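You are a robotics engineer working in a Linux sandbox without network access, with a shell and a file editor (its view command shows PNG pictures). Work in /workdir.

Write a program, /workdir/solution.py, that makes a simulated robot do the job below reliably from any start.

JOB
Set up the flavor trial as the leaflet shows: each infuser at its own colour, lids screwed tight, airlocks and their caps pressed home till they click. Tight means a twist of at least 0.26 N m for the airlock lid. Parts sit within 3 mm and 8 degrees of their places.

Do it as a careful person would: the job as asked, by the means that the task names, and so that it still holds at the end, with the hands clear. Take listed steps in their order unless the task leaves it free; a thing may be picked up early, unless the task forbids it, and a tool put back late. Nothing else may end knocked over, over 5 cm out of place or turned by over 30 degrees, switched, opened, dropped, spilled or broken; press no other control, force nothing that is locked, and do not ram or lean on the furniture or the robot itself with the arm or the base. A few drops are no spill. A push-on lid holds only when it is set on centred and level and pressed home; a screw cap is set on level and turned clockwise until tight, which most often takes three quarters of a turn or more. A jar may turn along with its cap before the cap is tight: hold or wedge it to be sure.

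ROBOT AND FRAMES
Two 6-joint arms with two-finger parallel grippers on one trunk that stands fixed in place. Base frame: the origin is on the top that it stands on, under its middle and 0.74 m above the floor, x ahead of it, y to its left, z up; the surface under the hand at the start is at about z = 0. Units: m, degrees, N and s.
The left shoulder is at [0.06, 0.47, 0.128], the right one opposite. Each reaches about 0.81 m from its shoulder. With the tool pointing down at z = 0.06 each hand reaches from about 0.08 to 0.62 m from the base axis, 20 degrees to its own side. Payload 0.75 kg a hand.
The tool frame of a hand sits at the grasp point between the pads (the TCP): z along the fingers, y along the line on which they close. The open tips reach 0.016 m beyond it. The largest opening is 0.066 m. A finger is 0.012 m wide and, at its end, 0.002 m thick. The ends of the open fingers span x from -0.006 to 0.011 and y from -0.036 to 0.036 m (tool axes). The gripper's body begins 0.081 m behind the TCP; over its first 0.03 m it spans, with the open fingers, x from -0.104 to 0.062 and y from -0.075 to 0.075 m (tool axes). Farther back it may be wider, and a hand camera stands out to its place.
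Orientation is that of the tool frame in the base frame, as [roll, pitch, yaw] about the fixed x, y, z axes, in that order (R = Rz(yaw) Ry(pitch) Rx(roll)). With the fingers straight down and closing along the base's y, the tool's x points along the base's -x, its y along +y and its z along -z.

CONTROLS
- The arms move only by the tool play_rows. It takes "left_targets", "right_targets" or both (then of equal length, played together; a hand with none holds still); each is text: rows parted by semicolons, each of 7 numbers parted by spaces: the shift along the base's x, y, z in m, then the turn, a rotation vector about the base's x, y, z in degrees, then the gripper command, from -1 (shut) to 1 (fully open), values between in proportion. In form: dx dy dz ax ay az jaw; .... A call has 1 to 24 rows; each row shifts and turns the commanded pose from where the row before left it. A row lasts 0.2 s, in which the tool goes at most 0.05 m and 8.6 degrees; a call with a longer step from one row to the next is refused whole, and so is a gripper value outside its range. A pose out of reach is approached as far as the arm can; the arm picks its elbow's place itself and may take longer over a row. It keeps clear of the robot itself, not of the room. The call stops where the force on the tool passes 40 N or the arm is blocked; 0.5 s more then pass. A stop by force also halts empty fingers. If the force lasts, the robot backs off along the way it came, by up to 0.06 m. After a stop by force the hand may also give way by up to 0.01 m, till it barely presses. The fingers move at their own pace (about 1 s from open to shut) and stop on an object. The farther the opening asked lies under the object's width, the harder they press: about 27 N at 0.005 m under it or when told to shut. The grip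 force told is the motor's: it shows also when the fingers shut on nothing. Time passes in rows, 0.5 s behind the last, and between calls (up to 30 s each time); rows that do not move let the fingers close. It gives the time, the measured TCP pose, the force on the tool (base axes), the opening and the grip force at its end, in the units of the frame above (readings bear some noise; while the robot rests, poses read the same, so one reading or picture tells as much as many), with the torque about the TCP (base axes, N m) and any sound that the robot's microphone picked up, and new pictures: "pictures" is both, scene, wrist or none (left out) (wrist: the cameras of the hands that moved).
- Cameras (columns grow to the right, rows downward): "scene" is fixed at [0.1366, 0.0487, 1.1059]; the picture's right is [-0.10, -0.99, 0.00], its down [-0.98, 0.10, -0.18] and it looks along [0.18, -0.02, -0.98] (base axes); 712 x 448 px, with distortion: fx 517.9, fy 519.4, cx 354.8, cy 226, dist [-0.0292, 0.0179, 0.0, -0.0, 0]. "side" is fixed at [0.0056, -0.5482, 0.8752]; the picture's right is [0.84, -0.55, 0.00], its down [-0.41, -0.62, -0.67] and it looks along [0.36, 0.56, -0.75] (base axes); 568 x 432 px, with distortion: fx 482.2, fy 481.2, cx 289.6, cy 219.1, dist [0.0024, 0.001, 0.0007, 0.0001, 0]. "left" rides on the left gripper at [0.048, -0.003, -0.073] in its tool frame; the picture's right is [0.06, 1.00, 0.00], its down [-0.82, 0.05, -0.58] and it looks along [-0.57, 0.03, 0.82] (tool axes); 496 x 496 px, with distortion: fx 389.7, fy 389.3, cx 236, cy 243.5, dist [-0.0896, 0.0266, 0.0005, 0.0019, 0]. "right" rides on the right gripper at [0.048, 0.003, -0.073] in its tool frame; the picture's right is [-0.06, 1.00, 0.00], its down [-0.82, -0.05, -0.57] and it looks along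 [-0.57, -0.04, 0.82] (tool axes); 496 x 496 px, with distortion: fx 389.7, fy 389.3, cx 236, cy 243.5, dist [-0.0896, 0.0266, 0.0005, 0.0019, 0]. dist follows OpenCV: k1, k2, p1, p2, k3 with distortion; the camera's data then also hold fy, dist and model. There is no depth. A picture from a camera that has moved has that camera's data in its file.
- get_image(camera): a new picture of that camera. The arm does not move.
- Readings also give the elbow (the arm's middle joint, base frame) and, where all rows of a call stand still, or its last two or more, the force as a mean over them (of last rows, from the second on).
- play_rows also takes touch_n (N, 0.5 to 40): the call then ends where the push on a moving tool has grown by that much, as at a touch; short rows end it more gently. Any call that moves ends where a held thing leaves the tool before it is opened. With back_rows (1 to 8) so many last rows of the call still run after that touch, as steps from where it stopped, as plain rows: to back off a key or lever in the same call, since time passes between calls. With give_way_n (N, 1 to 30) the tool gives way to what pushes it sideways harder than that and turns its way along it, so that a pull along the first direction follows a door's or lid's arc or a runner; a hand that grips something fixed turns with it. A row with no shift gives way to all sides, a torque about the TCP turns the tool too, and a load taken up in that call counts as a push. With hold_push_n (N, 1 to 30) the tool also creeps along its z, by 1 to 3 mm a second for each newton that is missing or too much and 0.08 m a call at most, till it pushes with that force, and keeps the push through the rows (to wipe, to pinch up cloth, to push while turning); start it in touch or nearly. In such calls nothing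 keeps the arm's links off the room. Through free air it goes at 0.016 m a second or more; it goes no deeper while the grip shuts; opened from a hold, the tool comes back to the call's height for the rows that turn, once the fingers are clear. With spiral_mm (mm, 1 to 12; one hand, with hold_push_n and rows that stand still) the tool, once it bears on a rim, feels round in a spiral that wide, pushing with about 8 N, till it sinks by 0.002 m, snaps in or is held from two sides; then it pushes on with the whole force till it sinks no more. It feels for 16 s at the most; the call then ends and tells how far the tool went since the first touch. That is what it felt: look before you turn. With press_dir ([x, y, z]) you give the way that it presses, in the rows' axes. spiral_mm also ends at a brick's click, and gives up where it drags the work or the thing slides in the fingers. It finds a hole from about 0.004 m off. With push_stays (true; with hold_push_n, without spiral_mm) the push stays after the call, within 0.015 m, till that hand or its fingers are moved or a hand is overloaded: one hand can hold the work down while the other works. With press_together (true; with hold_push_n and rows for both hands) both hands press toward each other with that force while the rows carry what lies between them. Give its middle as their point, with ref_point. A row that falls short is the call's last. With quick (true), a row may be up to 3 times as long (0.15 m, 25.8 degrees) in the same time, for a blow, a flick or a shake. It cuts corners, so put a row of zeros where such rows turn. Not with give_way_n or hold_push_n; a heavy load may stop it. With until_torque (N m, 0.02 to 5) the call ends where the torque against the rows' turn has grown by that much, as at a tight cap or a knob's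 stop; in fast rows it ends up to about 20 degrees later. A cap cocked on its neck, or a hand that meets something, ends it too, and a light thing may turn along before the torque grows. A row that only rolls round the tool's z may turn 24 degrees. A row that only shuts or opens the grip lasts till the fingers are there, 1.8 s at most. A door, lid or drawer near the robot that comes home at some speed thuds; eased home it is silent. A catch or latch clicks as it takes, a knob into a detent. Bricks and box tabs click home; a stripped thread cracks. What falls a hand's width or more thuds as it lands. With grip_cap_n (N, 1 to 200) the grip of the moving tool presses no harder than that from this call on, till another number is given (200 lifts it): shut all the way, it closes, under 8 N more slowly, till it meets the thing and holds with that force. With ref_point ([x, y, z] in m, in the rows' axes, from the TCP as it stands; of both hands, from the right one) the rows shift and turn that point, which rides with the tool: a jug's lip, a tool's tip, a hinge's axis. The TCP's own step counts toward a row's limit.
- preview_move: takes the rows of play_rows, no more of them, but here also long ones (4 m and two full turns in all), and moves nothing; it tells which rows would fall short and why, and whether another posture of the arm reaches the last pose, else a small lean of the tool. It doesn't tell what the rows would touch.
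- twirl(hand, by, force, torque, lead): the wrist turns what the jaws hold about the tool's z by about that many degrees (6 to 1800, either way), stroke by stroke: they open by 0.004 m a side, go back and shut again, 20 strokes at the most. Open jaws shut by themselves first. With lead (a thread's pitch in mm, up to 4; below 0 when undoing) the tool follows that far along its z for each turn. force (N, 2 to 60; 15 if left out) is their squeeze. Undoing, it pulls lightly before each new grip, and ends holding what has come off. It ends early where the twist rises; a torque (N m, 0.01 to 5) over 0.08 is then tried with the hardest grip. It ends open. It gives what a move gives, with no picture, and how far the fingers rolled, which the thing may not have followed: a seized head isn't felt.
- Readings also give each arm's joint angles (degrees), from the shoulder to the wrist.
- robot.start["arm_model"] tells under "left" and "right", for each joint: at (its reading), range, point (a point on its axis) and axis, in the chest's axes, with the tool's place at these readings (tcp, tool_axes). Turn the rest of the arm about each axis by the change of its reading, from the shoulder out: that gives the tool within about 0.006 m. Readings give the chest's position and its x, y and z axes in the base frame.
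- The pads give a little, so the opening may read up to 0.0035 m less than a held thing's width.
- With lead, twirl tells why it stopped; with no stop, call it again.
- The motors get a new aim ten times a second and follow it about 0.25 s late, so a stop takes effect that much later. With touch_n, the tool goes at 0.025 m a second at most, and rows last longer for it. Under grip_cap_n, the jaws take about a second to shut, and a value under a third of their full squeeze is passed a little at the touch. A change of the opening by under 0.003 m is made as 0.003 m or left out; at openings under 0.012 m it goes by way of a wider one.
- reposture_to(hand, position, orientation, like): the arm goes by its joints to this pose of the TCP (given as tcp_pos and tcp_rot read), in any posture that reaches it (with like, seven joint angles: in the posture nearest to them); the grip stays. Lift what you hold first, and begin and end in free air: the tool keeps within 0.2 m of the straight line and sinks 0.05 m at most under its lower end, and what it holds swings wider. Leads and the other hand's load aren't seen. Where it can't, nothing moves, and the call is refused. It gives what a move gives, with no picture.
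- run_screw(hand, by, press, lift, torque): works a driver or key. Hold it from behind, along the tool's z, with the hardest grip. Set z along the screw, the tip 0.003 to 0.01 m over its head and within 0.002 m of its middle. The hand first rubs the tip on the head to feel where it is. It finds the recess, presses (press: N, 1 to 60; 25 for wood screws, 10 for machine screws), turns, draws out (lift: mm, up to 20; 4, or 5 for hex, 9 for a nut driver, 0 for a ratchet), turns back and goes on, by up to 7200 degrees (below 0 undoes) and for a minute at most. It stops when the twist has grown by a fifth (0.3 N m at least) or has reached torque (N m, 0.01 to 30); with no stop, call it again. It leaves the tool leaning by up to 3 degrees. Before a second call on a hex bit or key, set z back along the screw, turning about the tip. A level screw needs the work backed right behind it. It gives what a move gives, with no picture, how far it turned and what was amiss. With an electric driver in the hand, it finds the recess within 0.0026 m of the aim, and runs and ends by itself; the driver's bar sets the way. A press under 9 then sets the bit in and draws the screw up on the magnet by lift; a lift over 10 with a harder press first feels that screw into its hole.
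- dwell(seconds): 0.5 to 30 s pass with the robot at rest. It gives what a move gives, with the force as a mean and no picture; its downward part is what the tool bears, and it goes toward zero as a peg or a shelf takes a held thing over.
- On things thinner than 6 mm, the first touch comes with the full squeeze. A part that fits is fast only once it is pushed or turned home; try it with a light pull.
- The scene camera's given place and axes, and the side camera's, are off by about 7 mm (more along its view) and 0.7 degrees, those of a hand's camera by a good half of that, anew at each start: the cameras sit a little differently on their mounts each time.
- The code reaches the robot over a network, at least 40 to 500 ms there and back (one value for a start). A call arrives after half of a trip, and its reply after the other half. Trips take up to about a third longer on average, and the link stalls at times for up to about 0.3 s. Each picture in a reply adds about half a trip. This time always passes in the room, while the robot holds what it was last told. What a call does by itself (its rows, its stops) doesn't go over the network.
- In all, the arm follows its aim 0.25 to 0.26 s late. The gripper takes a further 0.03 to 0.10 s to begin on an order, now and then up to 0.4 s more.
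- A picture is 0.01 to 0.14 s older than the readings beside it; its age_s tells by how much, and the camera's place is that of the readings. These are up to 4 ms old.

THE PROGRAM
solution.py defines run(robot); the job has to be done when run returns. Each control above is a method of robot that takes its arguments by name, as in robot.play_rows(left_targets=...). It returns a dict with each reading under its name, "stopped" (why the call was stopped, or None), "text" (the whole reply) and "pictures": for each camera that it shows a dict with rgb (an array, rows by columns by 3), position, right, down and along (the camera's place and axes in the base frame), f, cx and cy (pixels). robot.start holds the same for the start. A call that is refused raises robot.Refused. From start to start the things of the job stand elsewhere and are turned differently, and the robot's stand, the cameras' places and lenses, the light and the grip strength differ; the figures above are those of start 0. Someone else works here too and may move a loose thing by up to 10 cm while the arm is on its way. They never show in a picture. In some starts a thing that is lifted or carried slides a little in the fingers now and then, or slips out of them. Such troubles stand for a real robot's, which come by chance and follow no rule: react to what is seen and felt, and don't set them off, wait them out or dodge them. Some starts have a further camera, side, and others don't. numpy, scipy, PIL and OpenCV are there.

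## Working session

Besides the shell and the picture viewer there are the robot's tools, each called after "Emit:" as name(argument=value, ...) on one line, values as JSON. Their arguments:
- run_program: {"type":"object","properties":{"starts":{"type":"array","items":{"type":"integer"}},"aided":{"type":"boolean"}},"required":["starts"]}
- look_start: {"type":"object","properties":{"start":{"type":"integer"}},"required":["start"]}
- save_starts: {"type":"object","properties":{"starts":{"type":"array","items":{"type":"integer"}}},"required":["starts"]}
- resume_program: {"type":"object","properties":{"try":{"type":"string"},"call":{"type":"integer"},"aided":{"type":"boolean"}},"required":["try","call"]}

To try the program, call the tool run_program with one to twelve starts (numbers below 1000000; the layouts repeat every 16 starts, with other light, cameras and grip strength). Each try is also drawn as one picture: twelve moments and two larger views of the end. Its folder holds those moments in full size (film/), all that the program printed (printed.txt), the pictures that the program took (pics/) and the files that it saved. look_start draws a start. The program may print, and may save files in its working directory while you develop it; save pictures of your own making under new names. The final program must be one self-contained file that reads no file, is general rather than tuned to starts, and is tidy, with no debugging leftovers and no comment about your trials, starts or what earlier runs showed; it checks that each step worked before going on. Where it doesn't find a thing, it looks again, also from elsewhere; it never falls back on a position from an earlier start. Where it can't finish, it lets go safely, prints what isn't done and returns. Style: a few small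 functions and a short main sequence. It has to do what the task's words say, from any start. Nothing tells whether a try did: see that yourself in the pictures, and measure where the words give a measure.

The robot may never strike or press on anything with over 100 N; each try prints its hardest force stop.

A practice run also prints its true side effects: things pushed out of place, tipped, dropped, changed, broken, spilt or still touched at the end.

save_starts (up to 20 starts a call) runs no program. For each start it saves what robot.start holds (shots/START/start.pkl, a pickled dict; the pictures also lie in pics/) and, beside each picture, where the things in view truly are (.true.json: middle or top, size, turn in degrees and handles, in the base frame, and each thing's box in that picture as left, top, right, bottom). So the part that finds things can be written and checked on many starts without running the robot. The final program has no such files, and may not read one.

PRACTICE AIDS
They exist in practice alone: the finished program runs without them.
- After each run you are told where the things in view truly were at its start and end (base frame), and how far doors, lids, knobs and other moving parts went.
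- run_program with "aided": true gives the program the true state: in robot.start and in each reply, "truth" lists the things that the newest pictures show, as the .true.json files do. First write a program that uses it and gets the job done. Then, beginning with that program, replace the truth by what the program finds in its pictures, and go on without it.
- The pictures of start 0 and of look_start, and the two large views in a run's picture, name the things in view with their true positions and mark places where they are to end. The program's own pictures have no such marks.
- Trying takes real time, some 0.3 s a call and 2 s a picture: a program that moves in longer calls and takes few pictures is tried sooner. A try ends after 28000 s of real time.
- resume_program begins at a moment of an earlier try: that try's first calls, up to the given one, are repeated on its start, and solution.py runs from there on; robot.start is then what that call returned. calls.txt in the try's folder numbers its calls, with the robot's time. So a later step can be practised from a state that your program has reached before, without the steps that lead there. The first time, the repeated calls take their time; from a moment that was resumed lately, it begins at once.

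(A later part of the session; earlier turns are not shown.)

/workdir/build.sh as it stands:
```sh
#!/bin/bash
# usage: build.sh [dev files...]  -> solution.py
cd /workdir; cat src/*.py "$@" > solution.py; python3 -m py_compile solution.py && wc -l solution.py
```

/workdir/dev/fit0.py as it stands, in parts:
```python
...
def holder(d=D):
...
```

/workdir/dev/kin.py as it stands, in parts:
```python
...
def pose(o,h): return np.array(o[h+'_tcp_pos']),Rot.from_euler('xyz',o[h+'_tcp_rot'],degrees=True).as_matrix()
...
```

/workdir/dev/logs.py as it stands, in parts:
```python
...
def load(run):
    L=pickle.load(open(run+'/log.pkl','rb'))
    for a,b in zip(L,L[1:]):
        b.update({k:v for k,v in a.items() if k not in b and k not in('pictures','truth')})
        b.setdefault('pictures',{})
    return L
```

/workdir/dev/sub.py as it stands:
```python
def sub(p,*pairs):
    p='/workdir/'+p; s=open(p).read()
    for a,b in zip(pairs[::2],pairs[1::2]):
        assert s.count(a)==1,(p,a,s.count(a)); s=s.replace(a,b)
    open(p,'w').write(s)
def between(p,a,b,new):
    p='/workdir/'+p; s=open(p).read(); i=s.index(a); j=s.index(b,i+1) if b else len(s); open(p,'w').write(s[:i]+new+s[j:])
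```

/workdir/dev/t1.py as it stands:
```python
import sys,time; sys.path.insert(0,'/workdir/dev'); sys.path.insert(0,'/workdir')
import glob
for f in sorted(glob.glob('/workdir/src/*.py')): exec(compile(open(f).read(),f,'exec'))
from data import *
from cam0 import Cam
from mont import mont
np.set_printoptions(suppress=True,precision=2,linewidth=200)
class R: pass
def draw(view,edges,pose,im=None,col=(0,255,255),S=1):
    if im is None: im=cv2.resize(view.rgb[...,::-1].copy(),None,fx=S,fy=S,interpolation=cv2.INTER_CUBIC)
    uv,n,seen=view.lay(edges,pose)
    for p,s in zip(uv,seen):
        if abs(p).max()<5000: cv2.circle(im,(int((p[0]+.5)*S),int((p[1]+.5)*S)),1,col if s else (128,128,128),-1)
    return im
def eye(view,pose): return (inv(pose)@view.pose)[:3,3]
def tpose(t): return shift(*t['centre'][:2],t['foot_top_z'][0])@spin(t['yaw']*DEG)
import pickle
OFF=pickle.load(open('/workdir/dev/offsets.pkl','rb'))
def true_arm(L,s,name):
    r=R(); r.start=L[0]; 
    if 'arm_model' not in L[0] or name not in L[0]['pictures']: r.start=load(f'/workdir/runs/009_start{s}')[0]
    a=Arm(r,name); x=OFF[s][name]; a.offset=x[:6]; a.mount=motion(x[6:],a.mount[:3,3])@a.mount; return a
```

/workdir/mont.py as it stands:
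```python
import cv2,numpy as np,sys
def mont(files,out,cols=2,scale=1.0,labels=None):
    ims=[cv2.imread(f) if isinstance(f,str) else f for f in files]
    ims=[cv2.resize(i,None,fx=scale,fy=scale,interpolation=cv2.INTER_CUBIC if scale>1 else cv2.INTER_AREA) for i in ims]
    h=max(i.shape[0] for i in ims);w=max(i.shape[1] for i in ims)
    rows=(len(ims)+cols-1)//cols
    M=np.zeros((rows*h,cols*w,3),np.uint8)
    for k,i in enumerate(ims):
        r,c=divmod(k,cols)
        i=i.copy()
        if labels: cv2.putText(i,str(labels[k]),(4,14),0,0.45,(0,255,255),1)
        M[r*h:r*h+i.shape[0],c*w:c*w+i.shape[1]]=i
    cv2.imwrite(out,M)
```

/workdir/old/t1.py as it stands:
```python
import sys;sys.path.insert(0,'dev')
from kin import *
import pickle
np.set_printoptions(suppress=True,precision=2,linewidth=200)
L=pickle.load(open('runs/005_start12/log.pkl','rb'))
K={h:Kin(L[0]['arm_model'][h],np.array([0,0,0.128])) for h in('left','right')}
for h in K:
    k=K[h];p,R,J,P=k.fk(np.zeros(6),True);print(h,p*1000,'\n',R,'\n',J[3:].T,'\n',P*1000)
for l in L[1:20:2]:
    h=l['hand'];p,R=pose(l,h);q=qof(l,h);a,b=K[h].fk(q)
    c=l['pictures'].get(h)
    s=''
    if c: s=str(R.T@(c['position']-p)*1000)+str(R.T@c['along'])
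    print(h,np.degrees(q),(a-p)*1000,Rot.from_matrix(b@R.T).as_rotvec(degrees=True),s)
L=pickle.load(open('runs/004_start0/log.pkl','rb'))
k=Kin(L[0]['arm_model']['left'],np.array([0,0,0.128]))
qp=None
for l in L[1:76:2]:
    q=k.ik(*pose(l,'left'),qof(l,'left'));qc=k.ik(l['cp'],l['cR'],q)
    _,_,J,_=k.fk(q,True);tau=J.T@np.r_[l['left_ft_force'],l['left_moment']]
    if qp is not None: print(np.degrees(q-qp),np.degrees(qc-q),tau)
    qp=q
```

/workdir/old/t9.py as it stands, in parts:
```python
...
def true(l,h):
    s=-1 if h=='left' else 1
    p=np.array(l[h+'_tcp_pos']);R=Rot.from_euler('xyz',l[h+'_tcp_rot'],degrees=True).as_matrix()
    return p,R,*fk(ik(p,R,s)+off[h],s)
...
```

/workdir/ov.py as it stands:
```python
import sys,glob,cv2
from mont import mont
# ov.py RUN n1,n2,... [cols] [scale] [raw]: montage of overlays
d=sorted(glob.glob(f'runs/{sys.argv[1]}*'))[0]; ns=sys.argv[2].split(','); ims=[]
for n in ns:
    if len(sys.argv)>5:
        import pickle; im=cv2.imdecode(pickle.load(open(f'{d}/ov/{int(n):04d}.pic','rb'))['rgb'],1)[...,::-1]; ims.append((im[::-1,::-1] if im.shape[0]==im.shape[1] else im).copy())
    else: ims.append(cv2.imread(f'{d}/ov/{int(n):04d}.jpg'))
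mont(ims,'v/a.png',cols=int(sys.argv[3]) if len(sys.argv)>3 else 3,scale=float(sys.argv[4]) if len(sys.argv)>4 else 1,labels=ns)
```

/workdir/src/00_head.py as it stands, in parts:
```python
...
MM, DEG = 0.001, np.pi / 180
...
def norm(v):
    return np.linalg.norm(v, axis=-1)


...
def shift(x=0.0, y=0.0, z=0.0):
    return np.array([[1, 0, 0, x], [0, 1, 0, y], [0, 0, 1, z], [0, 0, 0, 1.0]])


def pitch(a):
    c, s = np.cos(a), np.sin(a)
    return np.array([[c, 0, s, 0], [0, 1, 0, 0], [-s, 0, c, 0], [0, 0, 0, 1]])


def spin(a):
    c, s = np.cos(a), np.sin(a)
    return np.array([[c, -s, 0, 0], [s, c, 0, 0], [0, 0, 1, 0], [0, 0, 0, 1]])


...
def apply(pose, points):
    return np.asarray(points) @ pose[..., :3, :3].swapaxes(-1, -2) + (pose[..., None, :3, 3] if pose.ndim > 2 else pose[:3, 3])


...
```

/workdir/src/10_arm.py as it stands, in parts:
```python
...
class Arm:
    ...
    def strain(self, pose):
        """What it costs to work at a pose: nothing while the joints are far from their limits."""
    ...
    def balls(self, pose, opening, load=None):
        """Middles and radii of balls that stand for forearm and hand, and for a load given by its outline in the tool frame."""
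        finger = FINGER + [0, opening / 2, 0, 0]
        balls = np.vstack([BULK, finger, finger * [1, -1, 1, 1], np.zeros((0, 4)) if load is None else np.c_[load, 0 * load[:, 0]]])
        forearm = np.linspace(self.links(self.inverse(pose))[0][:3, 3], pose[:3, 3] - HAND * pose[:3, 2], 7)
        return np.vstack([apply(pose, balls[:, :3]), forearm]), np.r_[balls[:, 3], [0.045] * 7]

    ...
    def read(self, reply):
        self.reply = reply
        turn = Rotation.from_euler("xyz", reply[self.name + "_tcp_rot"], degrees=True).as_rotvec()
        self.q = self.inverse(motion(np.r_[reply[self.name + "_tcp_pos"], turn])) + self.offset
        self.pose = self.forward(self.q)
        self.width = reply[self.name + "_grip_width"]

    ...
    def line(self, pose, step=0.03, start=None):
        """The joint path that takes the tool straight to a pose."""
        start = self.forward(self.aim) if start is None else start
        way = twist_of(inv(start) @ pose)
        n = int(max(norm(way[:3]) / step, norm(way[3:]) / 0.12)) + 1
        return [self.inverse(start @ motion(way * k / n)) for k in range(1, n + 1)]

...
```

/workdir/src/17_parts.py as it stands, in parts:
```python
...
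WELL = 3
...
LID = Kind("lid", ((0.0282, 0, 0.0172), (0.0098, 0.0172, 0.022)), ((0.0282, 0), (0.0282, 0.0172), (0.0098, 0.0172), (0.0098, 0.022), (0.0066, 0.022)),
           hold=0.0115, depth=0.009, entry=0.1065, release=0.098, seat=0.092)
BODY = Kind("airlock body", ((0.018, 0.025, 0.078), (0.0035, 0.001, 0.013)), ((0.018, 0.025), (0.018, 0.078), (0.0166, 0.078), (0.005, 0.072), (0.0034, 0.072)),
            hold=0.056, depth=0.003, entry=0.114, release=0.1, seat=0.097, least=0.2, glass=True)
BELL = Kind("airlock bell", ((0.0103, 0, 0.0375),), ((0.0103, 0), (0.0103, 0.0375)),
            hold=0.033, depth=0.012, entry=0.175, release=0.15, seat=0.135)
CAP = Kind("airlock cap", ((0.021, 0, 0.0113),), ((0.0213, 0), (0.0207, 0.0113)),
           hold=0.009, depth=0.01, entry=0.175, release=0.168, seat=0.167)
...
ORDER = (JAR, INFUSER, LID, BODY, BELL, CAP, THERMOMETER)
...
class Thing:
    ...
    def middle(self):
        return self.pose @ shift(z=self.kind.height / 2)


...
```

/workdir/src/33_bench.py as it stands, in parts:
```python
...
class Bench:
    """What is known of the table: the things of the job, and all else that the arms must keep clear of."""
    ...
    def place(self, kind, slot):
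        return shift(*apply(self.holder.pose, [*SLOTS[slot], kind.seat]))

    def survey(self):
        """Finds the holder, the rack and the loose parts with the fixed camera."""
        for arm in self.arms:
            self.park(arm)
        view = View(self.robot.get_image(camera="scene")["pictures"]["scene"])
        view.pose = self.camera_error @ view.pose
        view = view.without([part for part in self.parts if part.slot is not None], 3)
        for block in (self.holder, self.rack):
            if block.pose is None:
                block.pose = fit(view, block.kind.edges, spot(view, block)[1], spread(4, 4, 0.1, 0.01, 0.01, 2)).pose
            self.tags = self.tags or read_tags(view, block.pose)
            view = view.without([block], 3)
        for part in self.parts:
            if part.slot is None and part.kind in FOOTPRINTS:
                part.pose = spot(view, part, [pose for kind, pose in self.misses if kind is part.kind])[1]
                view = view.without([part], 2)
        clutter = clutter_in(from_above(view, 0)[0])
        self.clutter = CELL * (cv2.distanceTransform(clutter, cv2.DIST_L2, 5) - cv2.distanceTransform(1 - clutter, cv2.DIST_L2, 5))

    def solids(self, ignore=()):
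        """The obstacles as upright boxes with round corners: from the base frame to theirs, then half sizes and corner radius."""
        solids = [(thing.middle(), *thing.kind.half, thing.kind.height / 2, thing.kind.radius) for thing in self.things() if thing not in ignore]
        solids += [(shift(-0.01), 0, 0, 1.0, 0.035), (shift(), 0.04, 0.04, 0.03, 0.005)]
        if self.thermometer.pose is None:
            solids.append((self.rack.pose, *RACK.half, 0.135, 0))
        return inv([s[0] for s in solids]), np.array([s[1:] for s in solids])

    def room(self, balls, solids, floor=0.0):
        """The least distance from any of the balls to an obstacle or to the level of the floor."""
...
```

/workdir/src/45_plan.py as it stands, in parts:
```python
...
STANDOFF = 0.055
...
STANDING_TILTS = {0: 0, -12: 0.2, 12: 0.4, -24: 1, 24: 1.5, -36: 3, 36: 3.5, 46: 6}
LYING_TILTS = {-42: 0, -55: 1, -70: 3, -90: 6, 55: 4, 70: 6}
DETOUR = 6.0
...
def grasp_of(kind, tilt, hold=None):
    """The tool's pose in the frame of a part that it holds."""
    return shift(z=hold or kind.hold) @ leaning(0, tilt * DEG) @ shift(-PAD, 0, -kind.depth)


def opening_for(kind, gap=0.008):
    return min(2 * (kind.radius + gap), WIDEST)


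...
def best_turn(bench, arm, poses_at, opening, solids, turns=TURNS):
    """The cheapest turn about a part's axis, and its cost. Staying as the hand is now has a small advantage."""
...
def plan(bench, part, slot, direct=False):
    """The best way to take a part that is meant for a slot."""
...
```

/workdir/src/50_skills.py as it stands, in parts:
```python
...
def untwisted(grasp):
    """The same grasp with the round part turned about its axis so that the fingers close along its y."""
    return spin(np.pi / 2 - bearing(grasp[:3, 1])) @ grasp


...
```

View /workdir/v/a.png

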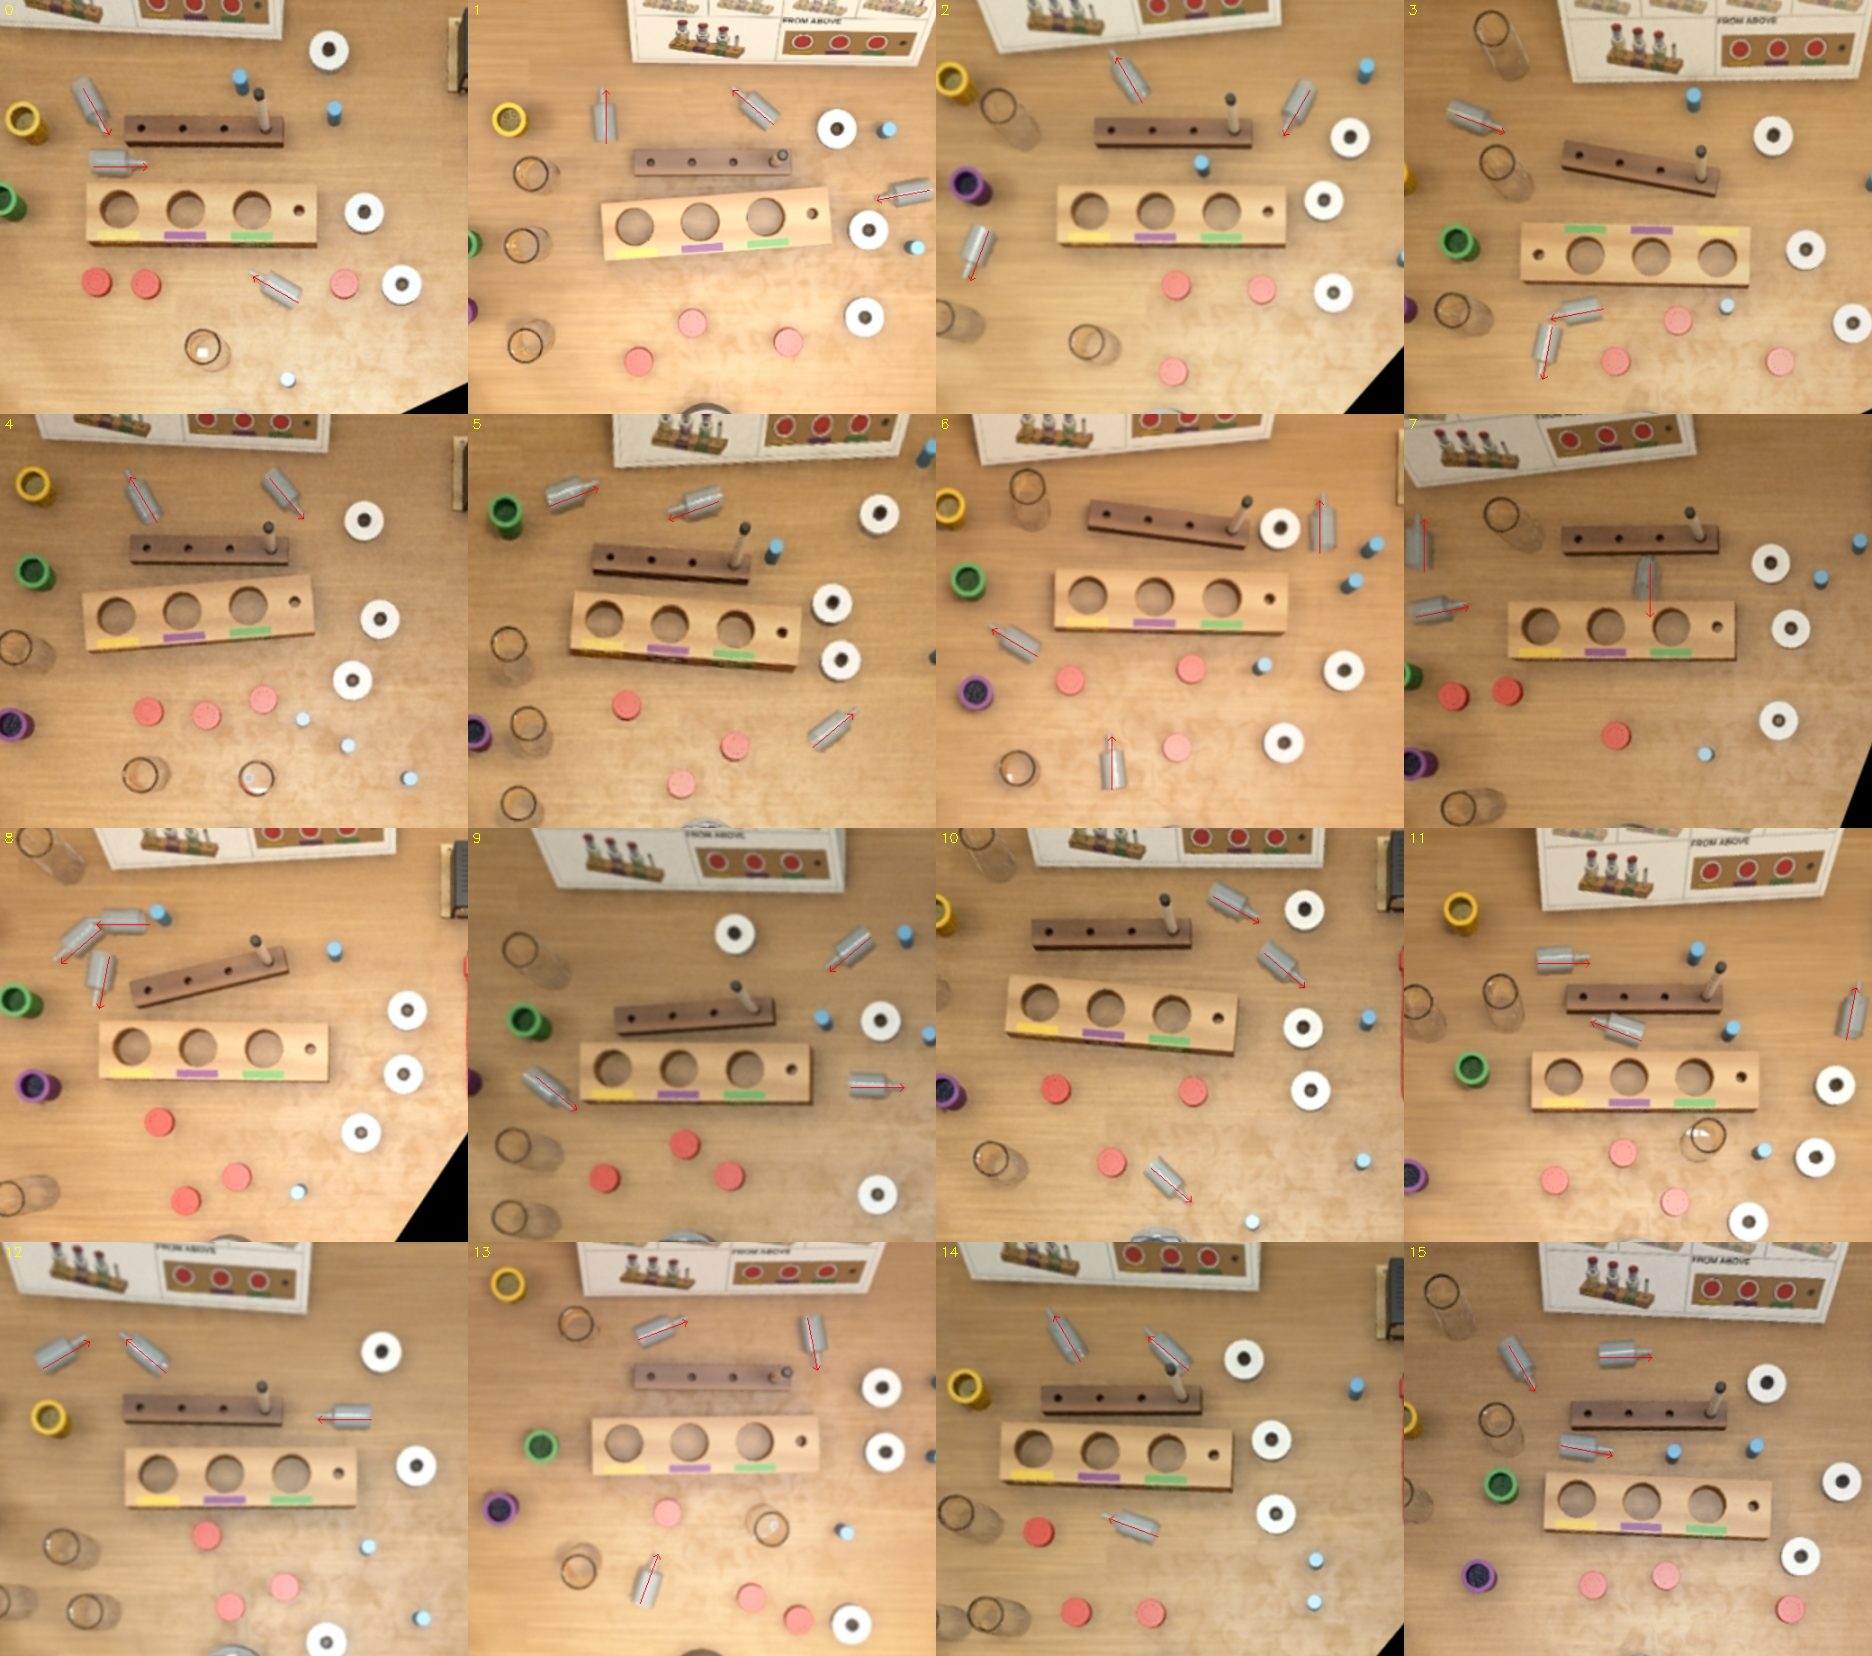

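```bash
cd /workdir && python3 - <<'E'
exec(open('dev/sub.py').read())
sub('src/45_plan.py','LYING_TILTS = {-42: 0, -55: 1, -70: 3, -90: 6, 55: 4, 70: 6}','LYING_TILTS = {-42: 0, -55: 1, -70: 3, 55: 4, 70: 6, -90: 6, 90: 7, -110: 8, 110: 8, -130: 9, 130: 9}')
sub('src/17_parts.py','hold=0.056, depth=0.003','hold=0.056, depth=0.007')
sub('src/33_bench.py','''    def survey(self):''','''    def foresee(self, kind):
        """The bench as it will be when the parts of a kind are due."""
        later, earlier = copy(self), ORDER[:ORDER.index(kind)]
        later.parts = [part for part in self.parts if part.kind not in earlier]
        later.parts += [Thing(each, "", self.place(each, slot), slot) for each in earlier for slot in range(WELL)]
        return later

    def survey(self):''')
E
cat > dev/t17.py <<'E'
exec(open('/workdir/dev/t1.py').read())
B=pickle.load(open('/workdir/dev/benches.pkl','rb')); ST=pickle.load(open('/workdir/shots/0/start.pkl','rb'))
def bench_of(s):
    r=R(); r.start=ST; b=Bench(r); d=B[s]; b.holder.pose,b.rack.pose,b.clutter,b.tags=d['holder'],d['rack'],d['clutter'],d['tags']
    for p,q in zip(b.parts,d['parts']): p.pose=q
    b.thermometer.pose=min((shift(*apply(b.rack.pose,[x,0,.003])) for x in(-.0895,.0895)),key=lambda p:p[1,3])
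    if s==23:
        p=min((p for p in b.parts if p.kind is BODY),key=lambda p:abs(p.middle()[1,3])); c=p.middle()[:3,3]; p.pose=shift(c[0],c[1],.03)@spin(np.pi)@pitch(126*DEG)@shift(z=-.039)
    return b
def mv(m):
    if m.arm is None: return 'none'
    g=untwisted(inv(m.part.pose)@m.take); return '%s%s:%.0f/%.0f%s'%(m.arm.name[0],m.slot,np.arctan2(g[0,2],-g[2,2])/DEG,m.cost,'*' if m.turn is None else '')
if __name__=='__main__':
  for s in range(16,32):
    b=bench_of(s); t0=time.time(); line=[]
    for p in b.parts:
        if p.kind in (LID,BODY,BELL,CAP):
            m1=plan(b.foresee(p.kind),p,1)
            if m1.cost>9.5: line.append('%s%s %s now %s |'%(p.kind.name[-4:],(p.middle()[:2,3]*1000).astype(int),mv(m1),mv(plan(b,p,1))))
    print(s-16,*line,'t%.0f'%(time.time()-t0),flush=True)
E
python3 dev/t17.py; python3 - <<'E'
import json
print([t for t in json.load(open('/workdir/shots/7/pics/000_scene.true.json')) if 'body' in t['name']])
E
```

```text
0 t6
1 body[494 -75] r1:-70/16 now r1:-70/16 | t6
2 bell[402 -49] r1:-12/15 now r1:-24/3 | t6
3 t7
4 body[260 412] l1:-90/10 now l1:-90/10 | body[528 -77] r1:130/14* now r1:130/14* | t9
5 body[510  12] l1:130/11* now l1:130/11* | t7
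6 t5
7 body[392 -17] r1:130/41* now r1:-130/17* | t7
8 body[424 192] l1:-70/10 now l1:-70/10 | body[478 226] l1:110/16* now l1:-110/17* | t9
9 t5
10 body[532 -97] r1:110/10* now r1:110/10* | t8
11 body[352  32] l1:130/28* now r1:-70/17 | t9
12 t5
13 body[ 502 -163] r1:-90/11 now r1:-90/11 | t6
14 body[488   2] r1:-55/10 now l1:-110/11* | t7
15 body[344  76] l1:-55/17 now l1:-90/20 | t9Traceback (most recent call last):
  File "<stdin>", line 2, in <module>
TypeError: string indices must be integers, not 'str'
```

```bash
cd /workdir && cat > dev/t18.py <<'E'
__name__='x'; exec(open('/workdir/dev/t17.py').read())
def detail(b,p):
    out=[]; sol=b.solids([p])
    for tilt in LYING_TILTS if p.kind is BODY else STANDING_TILTS:
        g=grasp_of(p.kind,tilt); best=(np.inf,)
        for arm in b.arms:
            o=opening_for(p.kind,.0045); f=lambda t:[p.pose@spin(t)@g@shift(z=-z) for z in (0,STANDOFF/2,STANDOFF)]
            c,t=best_turn(b,arm,f,o,sol)
            if c<best[0]: best=(c,arm.name[0],min(b.room(arm.balls(q,o),sol,-.009) for q in f(t))*1000,max(arm.strain(q) for q in f(t)),np.arcsin(f(t)[0][2,1])/DEG)
        if best[0]<40: out.append('%d:%s room %.0f str %.0f roll %.0f |'%(tilt,*best[1:]))
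    return ' '.join(out)
for s,xy in ((1,(494,-75)),(4,(528,-77)),(7,(392,-17)),(8,(478,226)),(8,(424,192)),(11,(352,32)),(15,(344,76)),(13,(502,-163)),(3,(230,76)),(14,(240,40))):
    b=bench_of(s+16); p=min((p for p in b.parts if p.kind is BODY),key=lambda p:norm(p.middle()[:2,3]*1000-xy))
    print(s,xy,'LATER',detail(b.foresee(BODY),p)); print('      NOW',detail(b,p),flush=True)
E
python3 dev/t18.py; python3 - <<'E'
import json
d=json.load(open('/workdir/shots/7/pics/000_scene.true.json'))
print([t for v in d.values() if isinstance(v,list) for t in v if 'body' in t['name'] or 'holder' in t['name']])
E
```

```text
1 (494, -75) LATER -42:r room -6 str 1 roll 40 | -55:r room -6 str 1 roll 0 | -70:r room -1 str 0 roll 0 | 55:r room -2 str 0 roll -40 | 70:r room -2 str 3 roll 0 | -90:r room -6 str 2 roll 0 | 90:r room 1 str 7 roll 0 | -110:l room -11 str 0 roll -40 | 110:l room -3 str 4 roll 30 | 130:l room -3 str 2 roll 40 |
      NOW -42:r room -6 str 1 roll 30 | -55:r room -6 str 1 roll 0 | -70:r room -1 str 0 roll 0 | 55:r room -4 str 1 roll 0 | 70:r room -2 str 3 roll 0 | -90:r room -6 str 2 roll 0 | 90:r room 1 str 7 roll 0 | -110:l room -11 str 0 roll -40 | 110:l room -3 str 4 roll 30 | 130:l room -3 str 2 roll 40 |
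4 (528, -77) LATER -70:l room -11 str 1 roll 50 | -90:l room -6 str 3 roll 40 | 90:l room -6 str 3 roll -40 | -110:r room -1 str 0 roll -30 | 110:r room -5 str 0 roll 10 | -130:r room -1 str 0 roll -20 | 130:r room 7 str 0 roll 30 |
      NOW -70:l room -11 str 1 roll 50 | -90:l room -6 str 3 roll 40 | 90:l room -6 str 3 roll -40 | -110:r room -1 str 0 roll -30 | 110:r room -5 str 0 roll 10 | -130:r room -3 str 0 roll -20 | 130:r room 7 str 0 roll 30 |
7 (392, -17) LATER -130:r room -11 str 0 roll 44 | 130:r room -10 str 1 roll 0 |
      NOW -90:l room -6 str 0 roll 0 | 90:l room -10 str 0 roll 0 | -110:r room -1 str 0 roll 0 | 110:l room -4 str 0 roll 0 | -130:r room 3 str 1 roll 0 | 130:r room -1 str 1 roll 0 |
8 (478, 226) LATER -70:l room -5 str 4 roll -10 | 70:l room -7 str 1 roll 20 | -90:l room 2 str 1 roll 40 | 90:l room -1 str 0 roll -10 | -110:l room 3 str 0 roll 40 | 110:l room 4 str 0 roll -40 | -130:l room -2 str 0 roll 20 | 130:l room 1 str 1 roll -40 |
      NOW -70:l room -5 str 4 roll -10 | 70:l room -7 str 1 roll 20 | -90:l room -2 str 0 roll 0 | 90:l room -4 str 0 roll 0 | -110:l room 3 str 0 roll 30 | 110:l room -1 str 0 roll -20 | 130:l room 1 str 0 roll -30 |
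8 (424, 192) LATER -70:l room 7 str 1 roll -10 | 70:l room 4 str 2 roll 10 | -90:l room 7 str 0 roll 0 | 90:l room 8 str 0 roll 10 | -110:l room 7 str 0 roll 10 | 110:l room 8 str 0 roll 0 | -130:l room -6 str 4 roll 40 | 130:l room -3 str 3 roll -40 |
      NOW -70:l room 7 str 1 roll -10 | 70:l room 4 str 2 roll 10 | -90:l room 9 str 0 roll -10 | 90:l room 8 str 0 roll 10 | -110:l room 9 str 0 roll -10 | 110:l room 8 str 0 roll 10 | -130:l room -8 str 1 roll 0 | 130:l room -3 str 1 roll 0 |
11 (352, 32) LATER -70:r room -6 str 0 roll 30 | 70:r room -11 str 0 roll -30 | -110:l room -7 str 0 roll 20 | 110:l room -5 str 0 roll -20 | -130:l room -7 str 0 roll 10 | 130:l room -4 str 0 roll -10 |
      NOW -42:r room -9 str 1 roll 20 | -55:r room -6 str 1 roll 0 | -70:r room -1 str 0 roll 10 | 70:r room -0 str 0 roll -10 | -90:l room 0 str 0 roll 0 | 90:l room -1 str 0 roll 0 | -110:l room -5 str 0 roll 10 | 110:l room 1 str 0 roll 0 | -130:l room -12 str 1 roll 40 | 130:l room -2 str 0 roll 10 |
15 (344, 76) LATER -42:l room -3 str 1 roll 0 | -55:l room -2 str 0 roll -10 | -70:l room -6 str 0 roll -20 | 55:l room -3 str 0 roll 0 | 70:l room -6 str 0 roll 30 | -90:l room -6 str 0 roll -20 | 90:l room -6 str 0 roll 20 | -110:r room -7 str 3 roll -20 | 110:r room -6 str 4 roll 20 | 130:r room -6 str 0 roll 20 |
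      NOW -70:l room -8 str 0 roll -30 | 70:l room -8 str 2 roll 50 | -90:l room -0 str 0 roll 10 | 90:l room -0 str 0 roll -10 | -110:l room -1 str 0 roll 10 | 110:r room -1 str 0 roll -10 | -130:r room -13 str 0 roll 0 | 130:r room -3 str 0 roll 0 |
13 (502, -163) LATER -90:r room 8 str 0 roll 0 | -110:r room 4 str 0 roll -40 | 110:r room -4 str 0 roll 0 | -130:r room -11 str 4 roll -40 | 130:r room 1 str 3 roll 40 |
      NOW -90:r room 8 str 0 roll 0 | -110:r room 4 str 0 roll -40 | 110:r room -4 str 0 roll 0 | 130:r room -4 str 0 roll 0 |
3 (230, 76) LATER -42:r room -6 str 4 roll -40 | -55:r room 6 str 4 roll -30 | -70:r room 7 str 0 roll -30 | 55:l room -5 str 2 roll 30 | 70:l room 7 str 0 roll 30 | -90:l room 0 str 0 roll -30 | 90:l room -2 str 0 roll 30 | -110:l room 7 str 0 roll -30 | 110:l room 7 str 0 roll 30 | -130:l room -3 str 2 roll 10 | 130:l room -2 str 2 roll -10 |
      NOW -42:r room -4 str 3 roll -10 | -55:r room 6 str 3 roll -20 | -70:r room 9 str 0 roll -20 | 55:l room -5 str 2 roll 30 | 70:l room 8 str 0 roll 20 | -90:r room 10 str 0 roll -20 | 90:l room 10 str 0 roll 20 | -110:l room -2 str 0 roll -40 | 110:l room 10 str 0 roll 20 | 130:l room -3 str 2 roll -10 |
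14 (240, 40) LATER -42:r room 9 str 2 roll -20 | -55:l room 13 str 0 roll -10 | -70:r room 14 str 0 roll -10 | 55:l room 9 str 0 roll 20 | 70:l room 13 str 0 roll 10 | -90:r room 15 str 0 roll -10 | 90:l room 15 str 0 roll 10 | -110:l room 10 str 1 roll -20 | 110:l room 10 str 1 roll 20 | 130:l room 0 str 3 roll 20 |
      NOW -42:r room 9 str 2 roll -20 | -55:l room 13 str 0 roll -10 | -70:r room 18 str 0 roll 0 | 55:l room 9 str 0 roll 20 | 70:l room 13 str 0 roll 10 | -90:r room 19 str 0 roll 0 | 90:l room 15 str 0 roll 10 | -110:l room 13 str 0 roll 0 | 110:l room 14 str 0 roll 10 | 130:l room 12 str 1 roll 10 |
[{'name': 'jar holder', 'centre': [0.335, 0.007, 0.017], 'size': [0.33, 0.084, 0.034], 'yaw': -90.0, 'tilt': 0, 'foot_top_z': [0.0, 0.034], 'box': [352, 203, 469, 354]}, {'name': 'airlock body', 'centre': [0.418, -0.028, 0.026], 'size': [0.036, 0.036, 0.078], 'yaw': 25.0, 'tilt': 54, 'foot_top_z': [-0.015, 0.066], 'box': [433, 260, 462, 282]}, {'name': 'airlock body', 'centre': [0.367, 0.278, 0.018], 'size': [0.036, 0.036, 0.078], 'yaw': -144.0, 'tilt': 90, 'foot_top_z': [0.0, 0.036], 'box': [341, 153, 370, 182]}]
```

```bash
cd /workdir && cat > dev/x2.py <<'E'

_prep2 = prepare
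def prepare(bench):
    _prep2(bench)
    for kind in (BODY, BELL, CAP):
        p = [p for p in bench.parts if p.kind is kind and p.slot is None][-1]; p.slot, p.done = 1, True
E
echo '{"resume":["033_start16",657],"mishaps":3}' > dev/cfg.json; ./build.sh dev/log.py dev/x2.py
```

```text
1349 solution.py
```

Emit:
resume_program(try="033_start16", call=657, aided=true)

```text
start 16: the program ran to its end; ended at 1351 s after 181 calls; force stops 0; side effects: none; picture: runs/035_start16/film.png
truly, at the start (base frame, m): jar holder middle [0.33, 0.04, 0.017], turned -90.0 degrees; trial jar middle [0.13, 0.026, 0.048], turned -160.0 degrees; ginger infuser middle [0.456, 0.291, 0.024], turned 6.0 degrees; airlock bell middle [0.479, -0.149, 0.019], turned 88.0 degrees; trial jar middle [0.384, 0.421, 0.048], turned -169.0 degrees; berry infuser middle [0.279, 0.444, 0.024], turned 23.0 degrees; airlock bell middle [0.524, -0.013, 0.019], turned 76.0 degrees; trial jar middle [0.489, 0.406, 0.048], turned -41.0 degrees; mint infuser middle [0.343, 0.323, 0.024], turned -74.0 degrees; airlock bell middle [0.092, -0.085, 0.019], turned 157.0 degrees; stick thermometer middle [0.455, -0.05, 0.067], turned -90.0 degrees; airlock lid middle [0.232, -0.248, 0.011], turned 132.0 degrees; airlock body middle [0.407, 0.162, 0.018], turned -157.0 degrees; airlock cap middle [0.235, 0.197, 0.006], turned 169.0 degrees; airlock lid middle [0.337, -0.193, 0.011], turned -29.0 degrees; airlock body middle [0.484, 0.2, 0.018], turned 142.0 degrees
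truly, at the end (base frame, m): jar holder middle [0.328, 0.04, 0.017], turned -90.0 degrees; trial jar middle [0.332, -0.032, 0.056], turned 58.0 degrees; airlock bell middle [0.33, -0.033, 0.154], turned -40.0 degrees; trial jar middle [0.332, 0.158, 0.056], turned 86.0 degrees; berry infuser middle [0.332, 0.062, 0.082], turned -64.0 degrees; airlock bell middle [0.331, 0.156, 0.154], turned 75.0 degrees; trial jar middle [0.333, 0.063, 0.056], turned -124.0 degrees; airlock bell middle [0.092, -0.085, 0.019], turned 157.0 degrees; stick thermometer middle [0.332, -0.099, 0.072], turned -92.0 degrees; airlock lid middle [0.332, -0.032, 0.103], turned 0.0 degrees; airlock body middle [0.407, 0.162, 0.018], turned -157.0 degrees; airlock cap middle [0.235, 0.197, 0.006], turned 169.0 degrees; airlock lid middle [0.333, 0.063, 0.103], turned 64.0 degrees; airlock body middle [0.332, 0.158, 0.136], turned -119.0 degrees; airlock cap middle [0.332, 0.158, 0.173], turned -116.0 degrees; airlock lid middle [0.332, 0.158, 0.103], turned -11.0 degrees
Trying again: the airlock bell is not where it was
The flavor trial is set up.
```

```bash
cd /workdir && cat runs/035_start16/dev.txt | cut -c1-210
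```

```text
[657] === advance airlock bell t 0
[657] pick_up airlock bell right slot 2 tilt 12 head 40 open 37 cost 2.0 turn 60 at [ 484.  -150.    18.8]
[663]   fit examine bell 0.02/1.00 moved [ 4.9 -1.   0.2] tilt 0.0
[663] !!! MISHAP the airlock bell is not where it was
[665] === advance airlock bell t 1085
[669] pick_up airlock bell right slot 2 tilt -12 head 40 open 37 cost 2.0 turn 270 at [ 414.  -212.    18.8]
[672]   fit examine bell 0.82/1.00 moved [1.8 3.  2.3] tilt 0.1 | err [2.8 2.  2.1] tilt 0
[677] reach_in -> [ 0.1 -0.1 -1.1] F [2.4 0.4 3. ] Mz 0.09 w 37.1 g 0
[678]   fit examine bell 0.74/1.00 moved [-0.1 -0.4  0.1] tilt 0.3 | err [2.6 1.5 2.2] tilt 0
[679] pick_up -> airlock bell right slot 2 tilt -12 head 40 open 37 cost 1.2 turn 270 at [ 415.6 -209.5   21.2] F [1.5 0.2 5.2] Mz 0.13 w 20.0 g 31 grasp off [ 2.8 -0.2 12. ]
[683]   fit see_held bell 0.72/0.65 moved [ 0.4 -0.1 -0.5] tilt 0.3 | err [1.3 0.  2.1] tilt 1
[683]   fit see_place holder 0.60/0.05 moved [-2.8 -0.  -0.5] tilt 0.0 | err [-0.3 -0.8 -1.1] tilt 0
[683]   fit see_place body 0.24/1.00 moved [-3.3  1.4  0.8] tilt 1.0
[695] lower -> True s(1.6,-0.3,-1.5) s(1.5,0.6,-1.8) s(0.6,0.9,-0.0) s(0.6,0.4,-0.2) 175(-0.2,0.5,0.1|4) 170(-0.3,0.4,0.2|4) 166(-0.7,-0.0,-0.0|4) 161(-0.5,-0.1,0.9|4) 157(-0.4,0.2,1.8|4) 152(-0.7,0.1,1.4|4) 14
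[699]   fit check_seat bell 0.75/1.00 moved [-1.   0.8  0.8] tilt 0.7 | err [0.3 0.4 0.7] tilt 0
[699] === advance airlock bell t 1135
[699] pick_up airlock bell left slot 0 tilt 36 head -70 open 37 cost 5.2 turn 310 at [530.  -12.   18.8]
[705]   fit examine bell 0.74/1.00 moved [-4.9  2.   0.6] tilt 0.1 | err [1.1 3.  0.3] tilt 0
[711] reach_in -> [-3.3 -1.4 -3.4] F [-13.7  12.1   0.5] Mz -0.09 w 37.1 g 0
[712]   fit examine bell 0.65/1.00 moved [-0.3  0.4  0.5] tilt 0.1 | err [0.7 3.5 0.9] tilt 0
[713] pick_up -> airlock bell left slot 0 tilt 36 head -70 open 37 cost 3.8 turn 290 at [524.7  -9.5  19.9] F [-1.8  1.6  1.3] Mz -0.06 w 19.7 g 31 grasp off [ 8.7  0.2 14. ]
[716]   fit see_held bell 0.78/0.73 moved [-0.2 -0.1  0.3] tilt 2.4 | err [-2.4  2.5  1.1] tilt 0
[716]   fit see_place holder 0.58/0.06 moved [-2.2 -0.  -0.4] tilt 0.1 | err [ 0.3 -0.8 -1. ] tilt 0
[716]   fit see_place body 0.52/0.70 moved [-1.8  1.6  0.5] tilt 0.6 | err [-1.9  0.2  0.1] tilt 0
[727] lower -> True s(0.2,0.1,2.0) s(1.1,0.2,0.1) s(0.4,-0.5,0.4) 175(-0.4,0.1,-1.3|4) 170(0.2,-0.2,-0.7|4) 166(0.4,-0.5,-1.2|4) 161(0.7,-0.6,-2.0|4) 157(0.2,-0.3,-1.9|4) 152(0.2,-0.1,-1.6|4) 148(0.1,-0.2,-1.8|
[731]   fit check_seat bell 0.58/1.00 moved [-0.6  0.1  0.3] tilt 0.8 | err [-1.8  2.6  0.1] tilt 0
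[731] === advance airlock cap t 1185
[731] pick_up airlock cap left slot 0 tilt 0 head 160 open 58 cost 1.8 turn 310 at [234.  128.    5.6]
[735]   fit examine cap 0.72/1.00 moved [-4.6 -0.7 -0.8] tilt 0.1 | err [-2.6  2.3 -1.1] tilt 0
[738] reach_in -> [0.  0.5 1. ] F [ 1.2 -1.4  3.6] Mz -0.03 w 57.7 g 0
[739]   fit examine cap 0.59/1.00 moved [0.9 0.2 1.7] tilt 0.1 | err [-1.8  2.6  0.6] tilt 0
[740] pick_up -> airlock cap left slot 0 tilt 0 head 160 open 58 cost 0.4 turn 160 at [230.2 127.6   6.6] F [0.  1.8 3.5] Mz -0.02 w 40.9 g 31 grasp off [ 4.7 -0.1  6. ]
[743]   fit see_held cap 0.73/0.78 moved [-1.   0.4 -1.5] tilt 2.4 | err [-3.3  2.4 -0.1] tilt 0
[743]   fit see_place holder 0.64/0.16 moved [-2.7  2.3 -0.1] tilt 0.0 | err [-0.2  1.5 -0.6] tilt 0
[743]   fit see_place body 0.38/1.00 moved [-1.3  1.1  1.5] tilt 0.8 | err [-2.4  2.   0.9] tilt 0
[748] lower -> True s(0.0,-0.1,0.9) 175(-0.6,0.2,0.5|4) 170(-0.6,-0.1,0.8|4) 166(-0.7,-0.1,0.7|5)
[752]   fit check_seat cap 0.70/1.00 moved [-0.2 -0.9 -1.1] tilt 0.4 | err [-3.1  2.3 -1.5] tilt 0
[752] === advance airlock cap t 1216
[752] press_home airlock cap slot 0
[755]   fit check_seat cap 0.66/1.00 moved [-2.4  0.6  1. ] tilt 1.0 | err [-3.4  2.6 -0.4] tilt 0
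[756]    press None [-0.4 -0.5 11.2] F [ 8.4 -8.7  4.3] Mz -0.11 w 11.9 g 0
[758]    press None [ 0.2 -0.5  1.4] F [-0.1  0.7  1.7] Mz -0.08 w 11.9 g 0
[759]    press 8 [-0.4 -0.4  0.7] F [-1.7  5.2  9.7] Mz -0.07 w 11.9 g 0
[760]    press 13 [-0.3 -0.5  0.7] F [-0.7  2.  16.2] Mz -0.05 w 11.9 g 0
[761]    HEARD ['heard: snap']
[761]    press 18 [-0.1 -0.5 -0.2] F [-1.6  4.5 19.9] Mz -0.09 w 11.9 g 0
[762]    press 18 [-1.3 -1.4  0.5] F [-1.8  0.5 -5. ] Mz 0.05 w 11.9 g 0
[763]    press 18 [-1.5 -2.1 20.2] F [-1.   1.5 -4.5] Mz -0.07 w 11.9 g 0
[763] === advance airlock cap t 1228
[763] pick_up airlock cap right slot 2 tilt -12 head 90 open 58 cost 2.0 turn 200 at [ 234.  -164.     5.6]
[771]   fit examine cap 0.71/1.00 moved [ 2.4 -1.1 -0. ] tilt 0.0
[775] reach_in -> [0.3 0.8 1.7] F [0.7 1.9 5.8] Mz 0.06 w 57.7 g 0
[776]   fit examine cap 0.69/1.00 moved [ 0.3 -0.  -0.6] tilt 0.0
[777] pick_up -> airlock cap right slot 2 tilt -12 head 90 open 58 cost 1.2 turn 200 at [ 236.7 -165.1    5. ] F [1.3 1.8 4.3] Mz 0.04 w 40.6 g 30 grasp off [2.2 0.6 8.8]
[780]   fit see_held cap 0.79/0.77 moved [0.8 0.8 0.8] tilt 4.5
[780]   fit see_place holder 0.72/0.12 moved [-0.6 -0.3 -0.8] tilt 0.0 | err [-0.8  1.2 -0.8] tilt 0
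[780]   fit see_place body 0.24/0.90 moved [-0.9 -0.3  1.1] tilt 0.7
[787] lower -> True s(3.0,-2.3,0.1) s(-0.5,1.5,1.1) s(0.4,0.3,0.1) 175(-0.2,0.3,-1.9|4) 170(-0.3,-0.1,-2.4|5) 166(0.7,1.2,0.6|10)
[791]   fit check_seat cap 0.71/1.00 moved [-0.7 -0.7 -1.1] tilt 0.4
[791] === advance airlock cap t 1277
[791] press_home airlock cap slot 2
[795]   fit check_seat cap 0.68/1.00 moved [-0.9 -1.7  0.4] tilt 0.7
[796]    press None [ 0.6  0.1 11.9] F [10.4 17.3  6. ] Mz 0.10 w 11.6 g 0
[801]    press None [-0.4  0.8  2.6] F [ 9.5 14.7  6.8] Mz 0.05 w 11.6 g 0
[802]    press 8 [-1.1 -0.7  2.2] F [-5.8 -9.   5.3] Mz 0.07 w 11.6 g 0
[803]    HEARD ['heard: snap']
[803]    press 13 [-0.2  0.2  1.4] F [-4.2 -9.1 11.5] Mz -0.01 w 11.6 g 0
[804]    press 13 [-0.8  0.2  3.6] F [-1.5 -4.  -5.1] Mz 0.09 w 11.6 g 0
[805]    press 13 [-2.9  0.2 26.1] F [ -9.4 -14.9  -8. ] Mz 0.09 w 11.6 g 0
[805] === advance thermometer t 1301
[805] pick_up thermometer right slot 3 tilt 12 head 50 open 30 cost 2.6 turn 60 at [455.2 -48.7  67.2]
[809]   fit examine thermometer 0.67/1.00 moved [-0.1 -0.3  3.2] tilt 0.5 | err [0.1 0.9 3.3] tilt 0
[809]   fit refine rack 0.72/0.50 moved [0.3 0.9 0.5] tilt 0.0
[814] reach_in -> [-1.9  0.2 -3.6] F [1.8 1.3 3.5] Mz -0.01 w 29.6 g 0
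[815]   fit examine thermometer 0.65/1.00 moved [ 0.1 -1.1 -0.4] tilt 0.3 | err [ 0.2 -0.1  2.9] tilt 0
[815]   fit refine rack 0.75/0.43 moved [ 0.1 -1.   0.6] tilt 0.0
[816] pick_up -> thermometer right slot 3 tilt 12 head 50 open 30 cost 1.9 turn 50 at [455.2 -50.1  69.9] F [-8.9 -8.6 -0.4] Mz 0.01 w 12.5 g 31 grasp off [ 3.3 -1.3  2.8]
[819]   fit see_held thermometer 0.57/0.54 moved [-0.5  1.1  0.3] tilt 1.6 | err [-0.1 -0.7  2.8] tilt 1
[819]   fit see_place holder 0.62/0.34 moved [0.7 0.1 1.5] tilt 0.1 | err [0.5 1.6 1.5] tilt 0
[831] lower -> True s(1.8,-0.5,-0.5) s(-0.5,0.6,1.7) s(0.9,-0.1,1.2) s(0.3,-0.2,0.6) 34(-0.2,-0.8,0.4|4) 29(-0.8,-0.4,-0.1|3) 25(-0.4,-0.3,-0.5|5) 20(-0.4,-0.6,0.0|4) 15(-0.2,-0.3,-0.5|4) 11(-0.4,-0.4,-0.5|5) 6
[835]   fit check_seat thermometer 0.59/1.00 moved [-0.4 -0.6  1.4] tilt 0.4 | err [1.2 0.8 1.7] tilt 0
[838] END t 1350 real 268
```

```bash
cd /workdir; python3 ov.py 035 683,716,743,780,699,819 3 1
```

```text
(no output)
```

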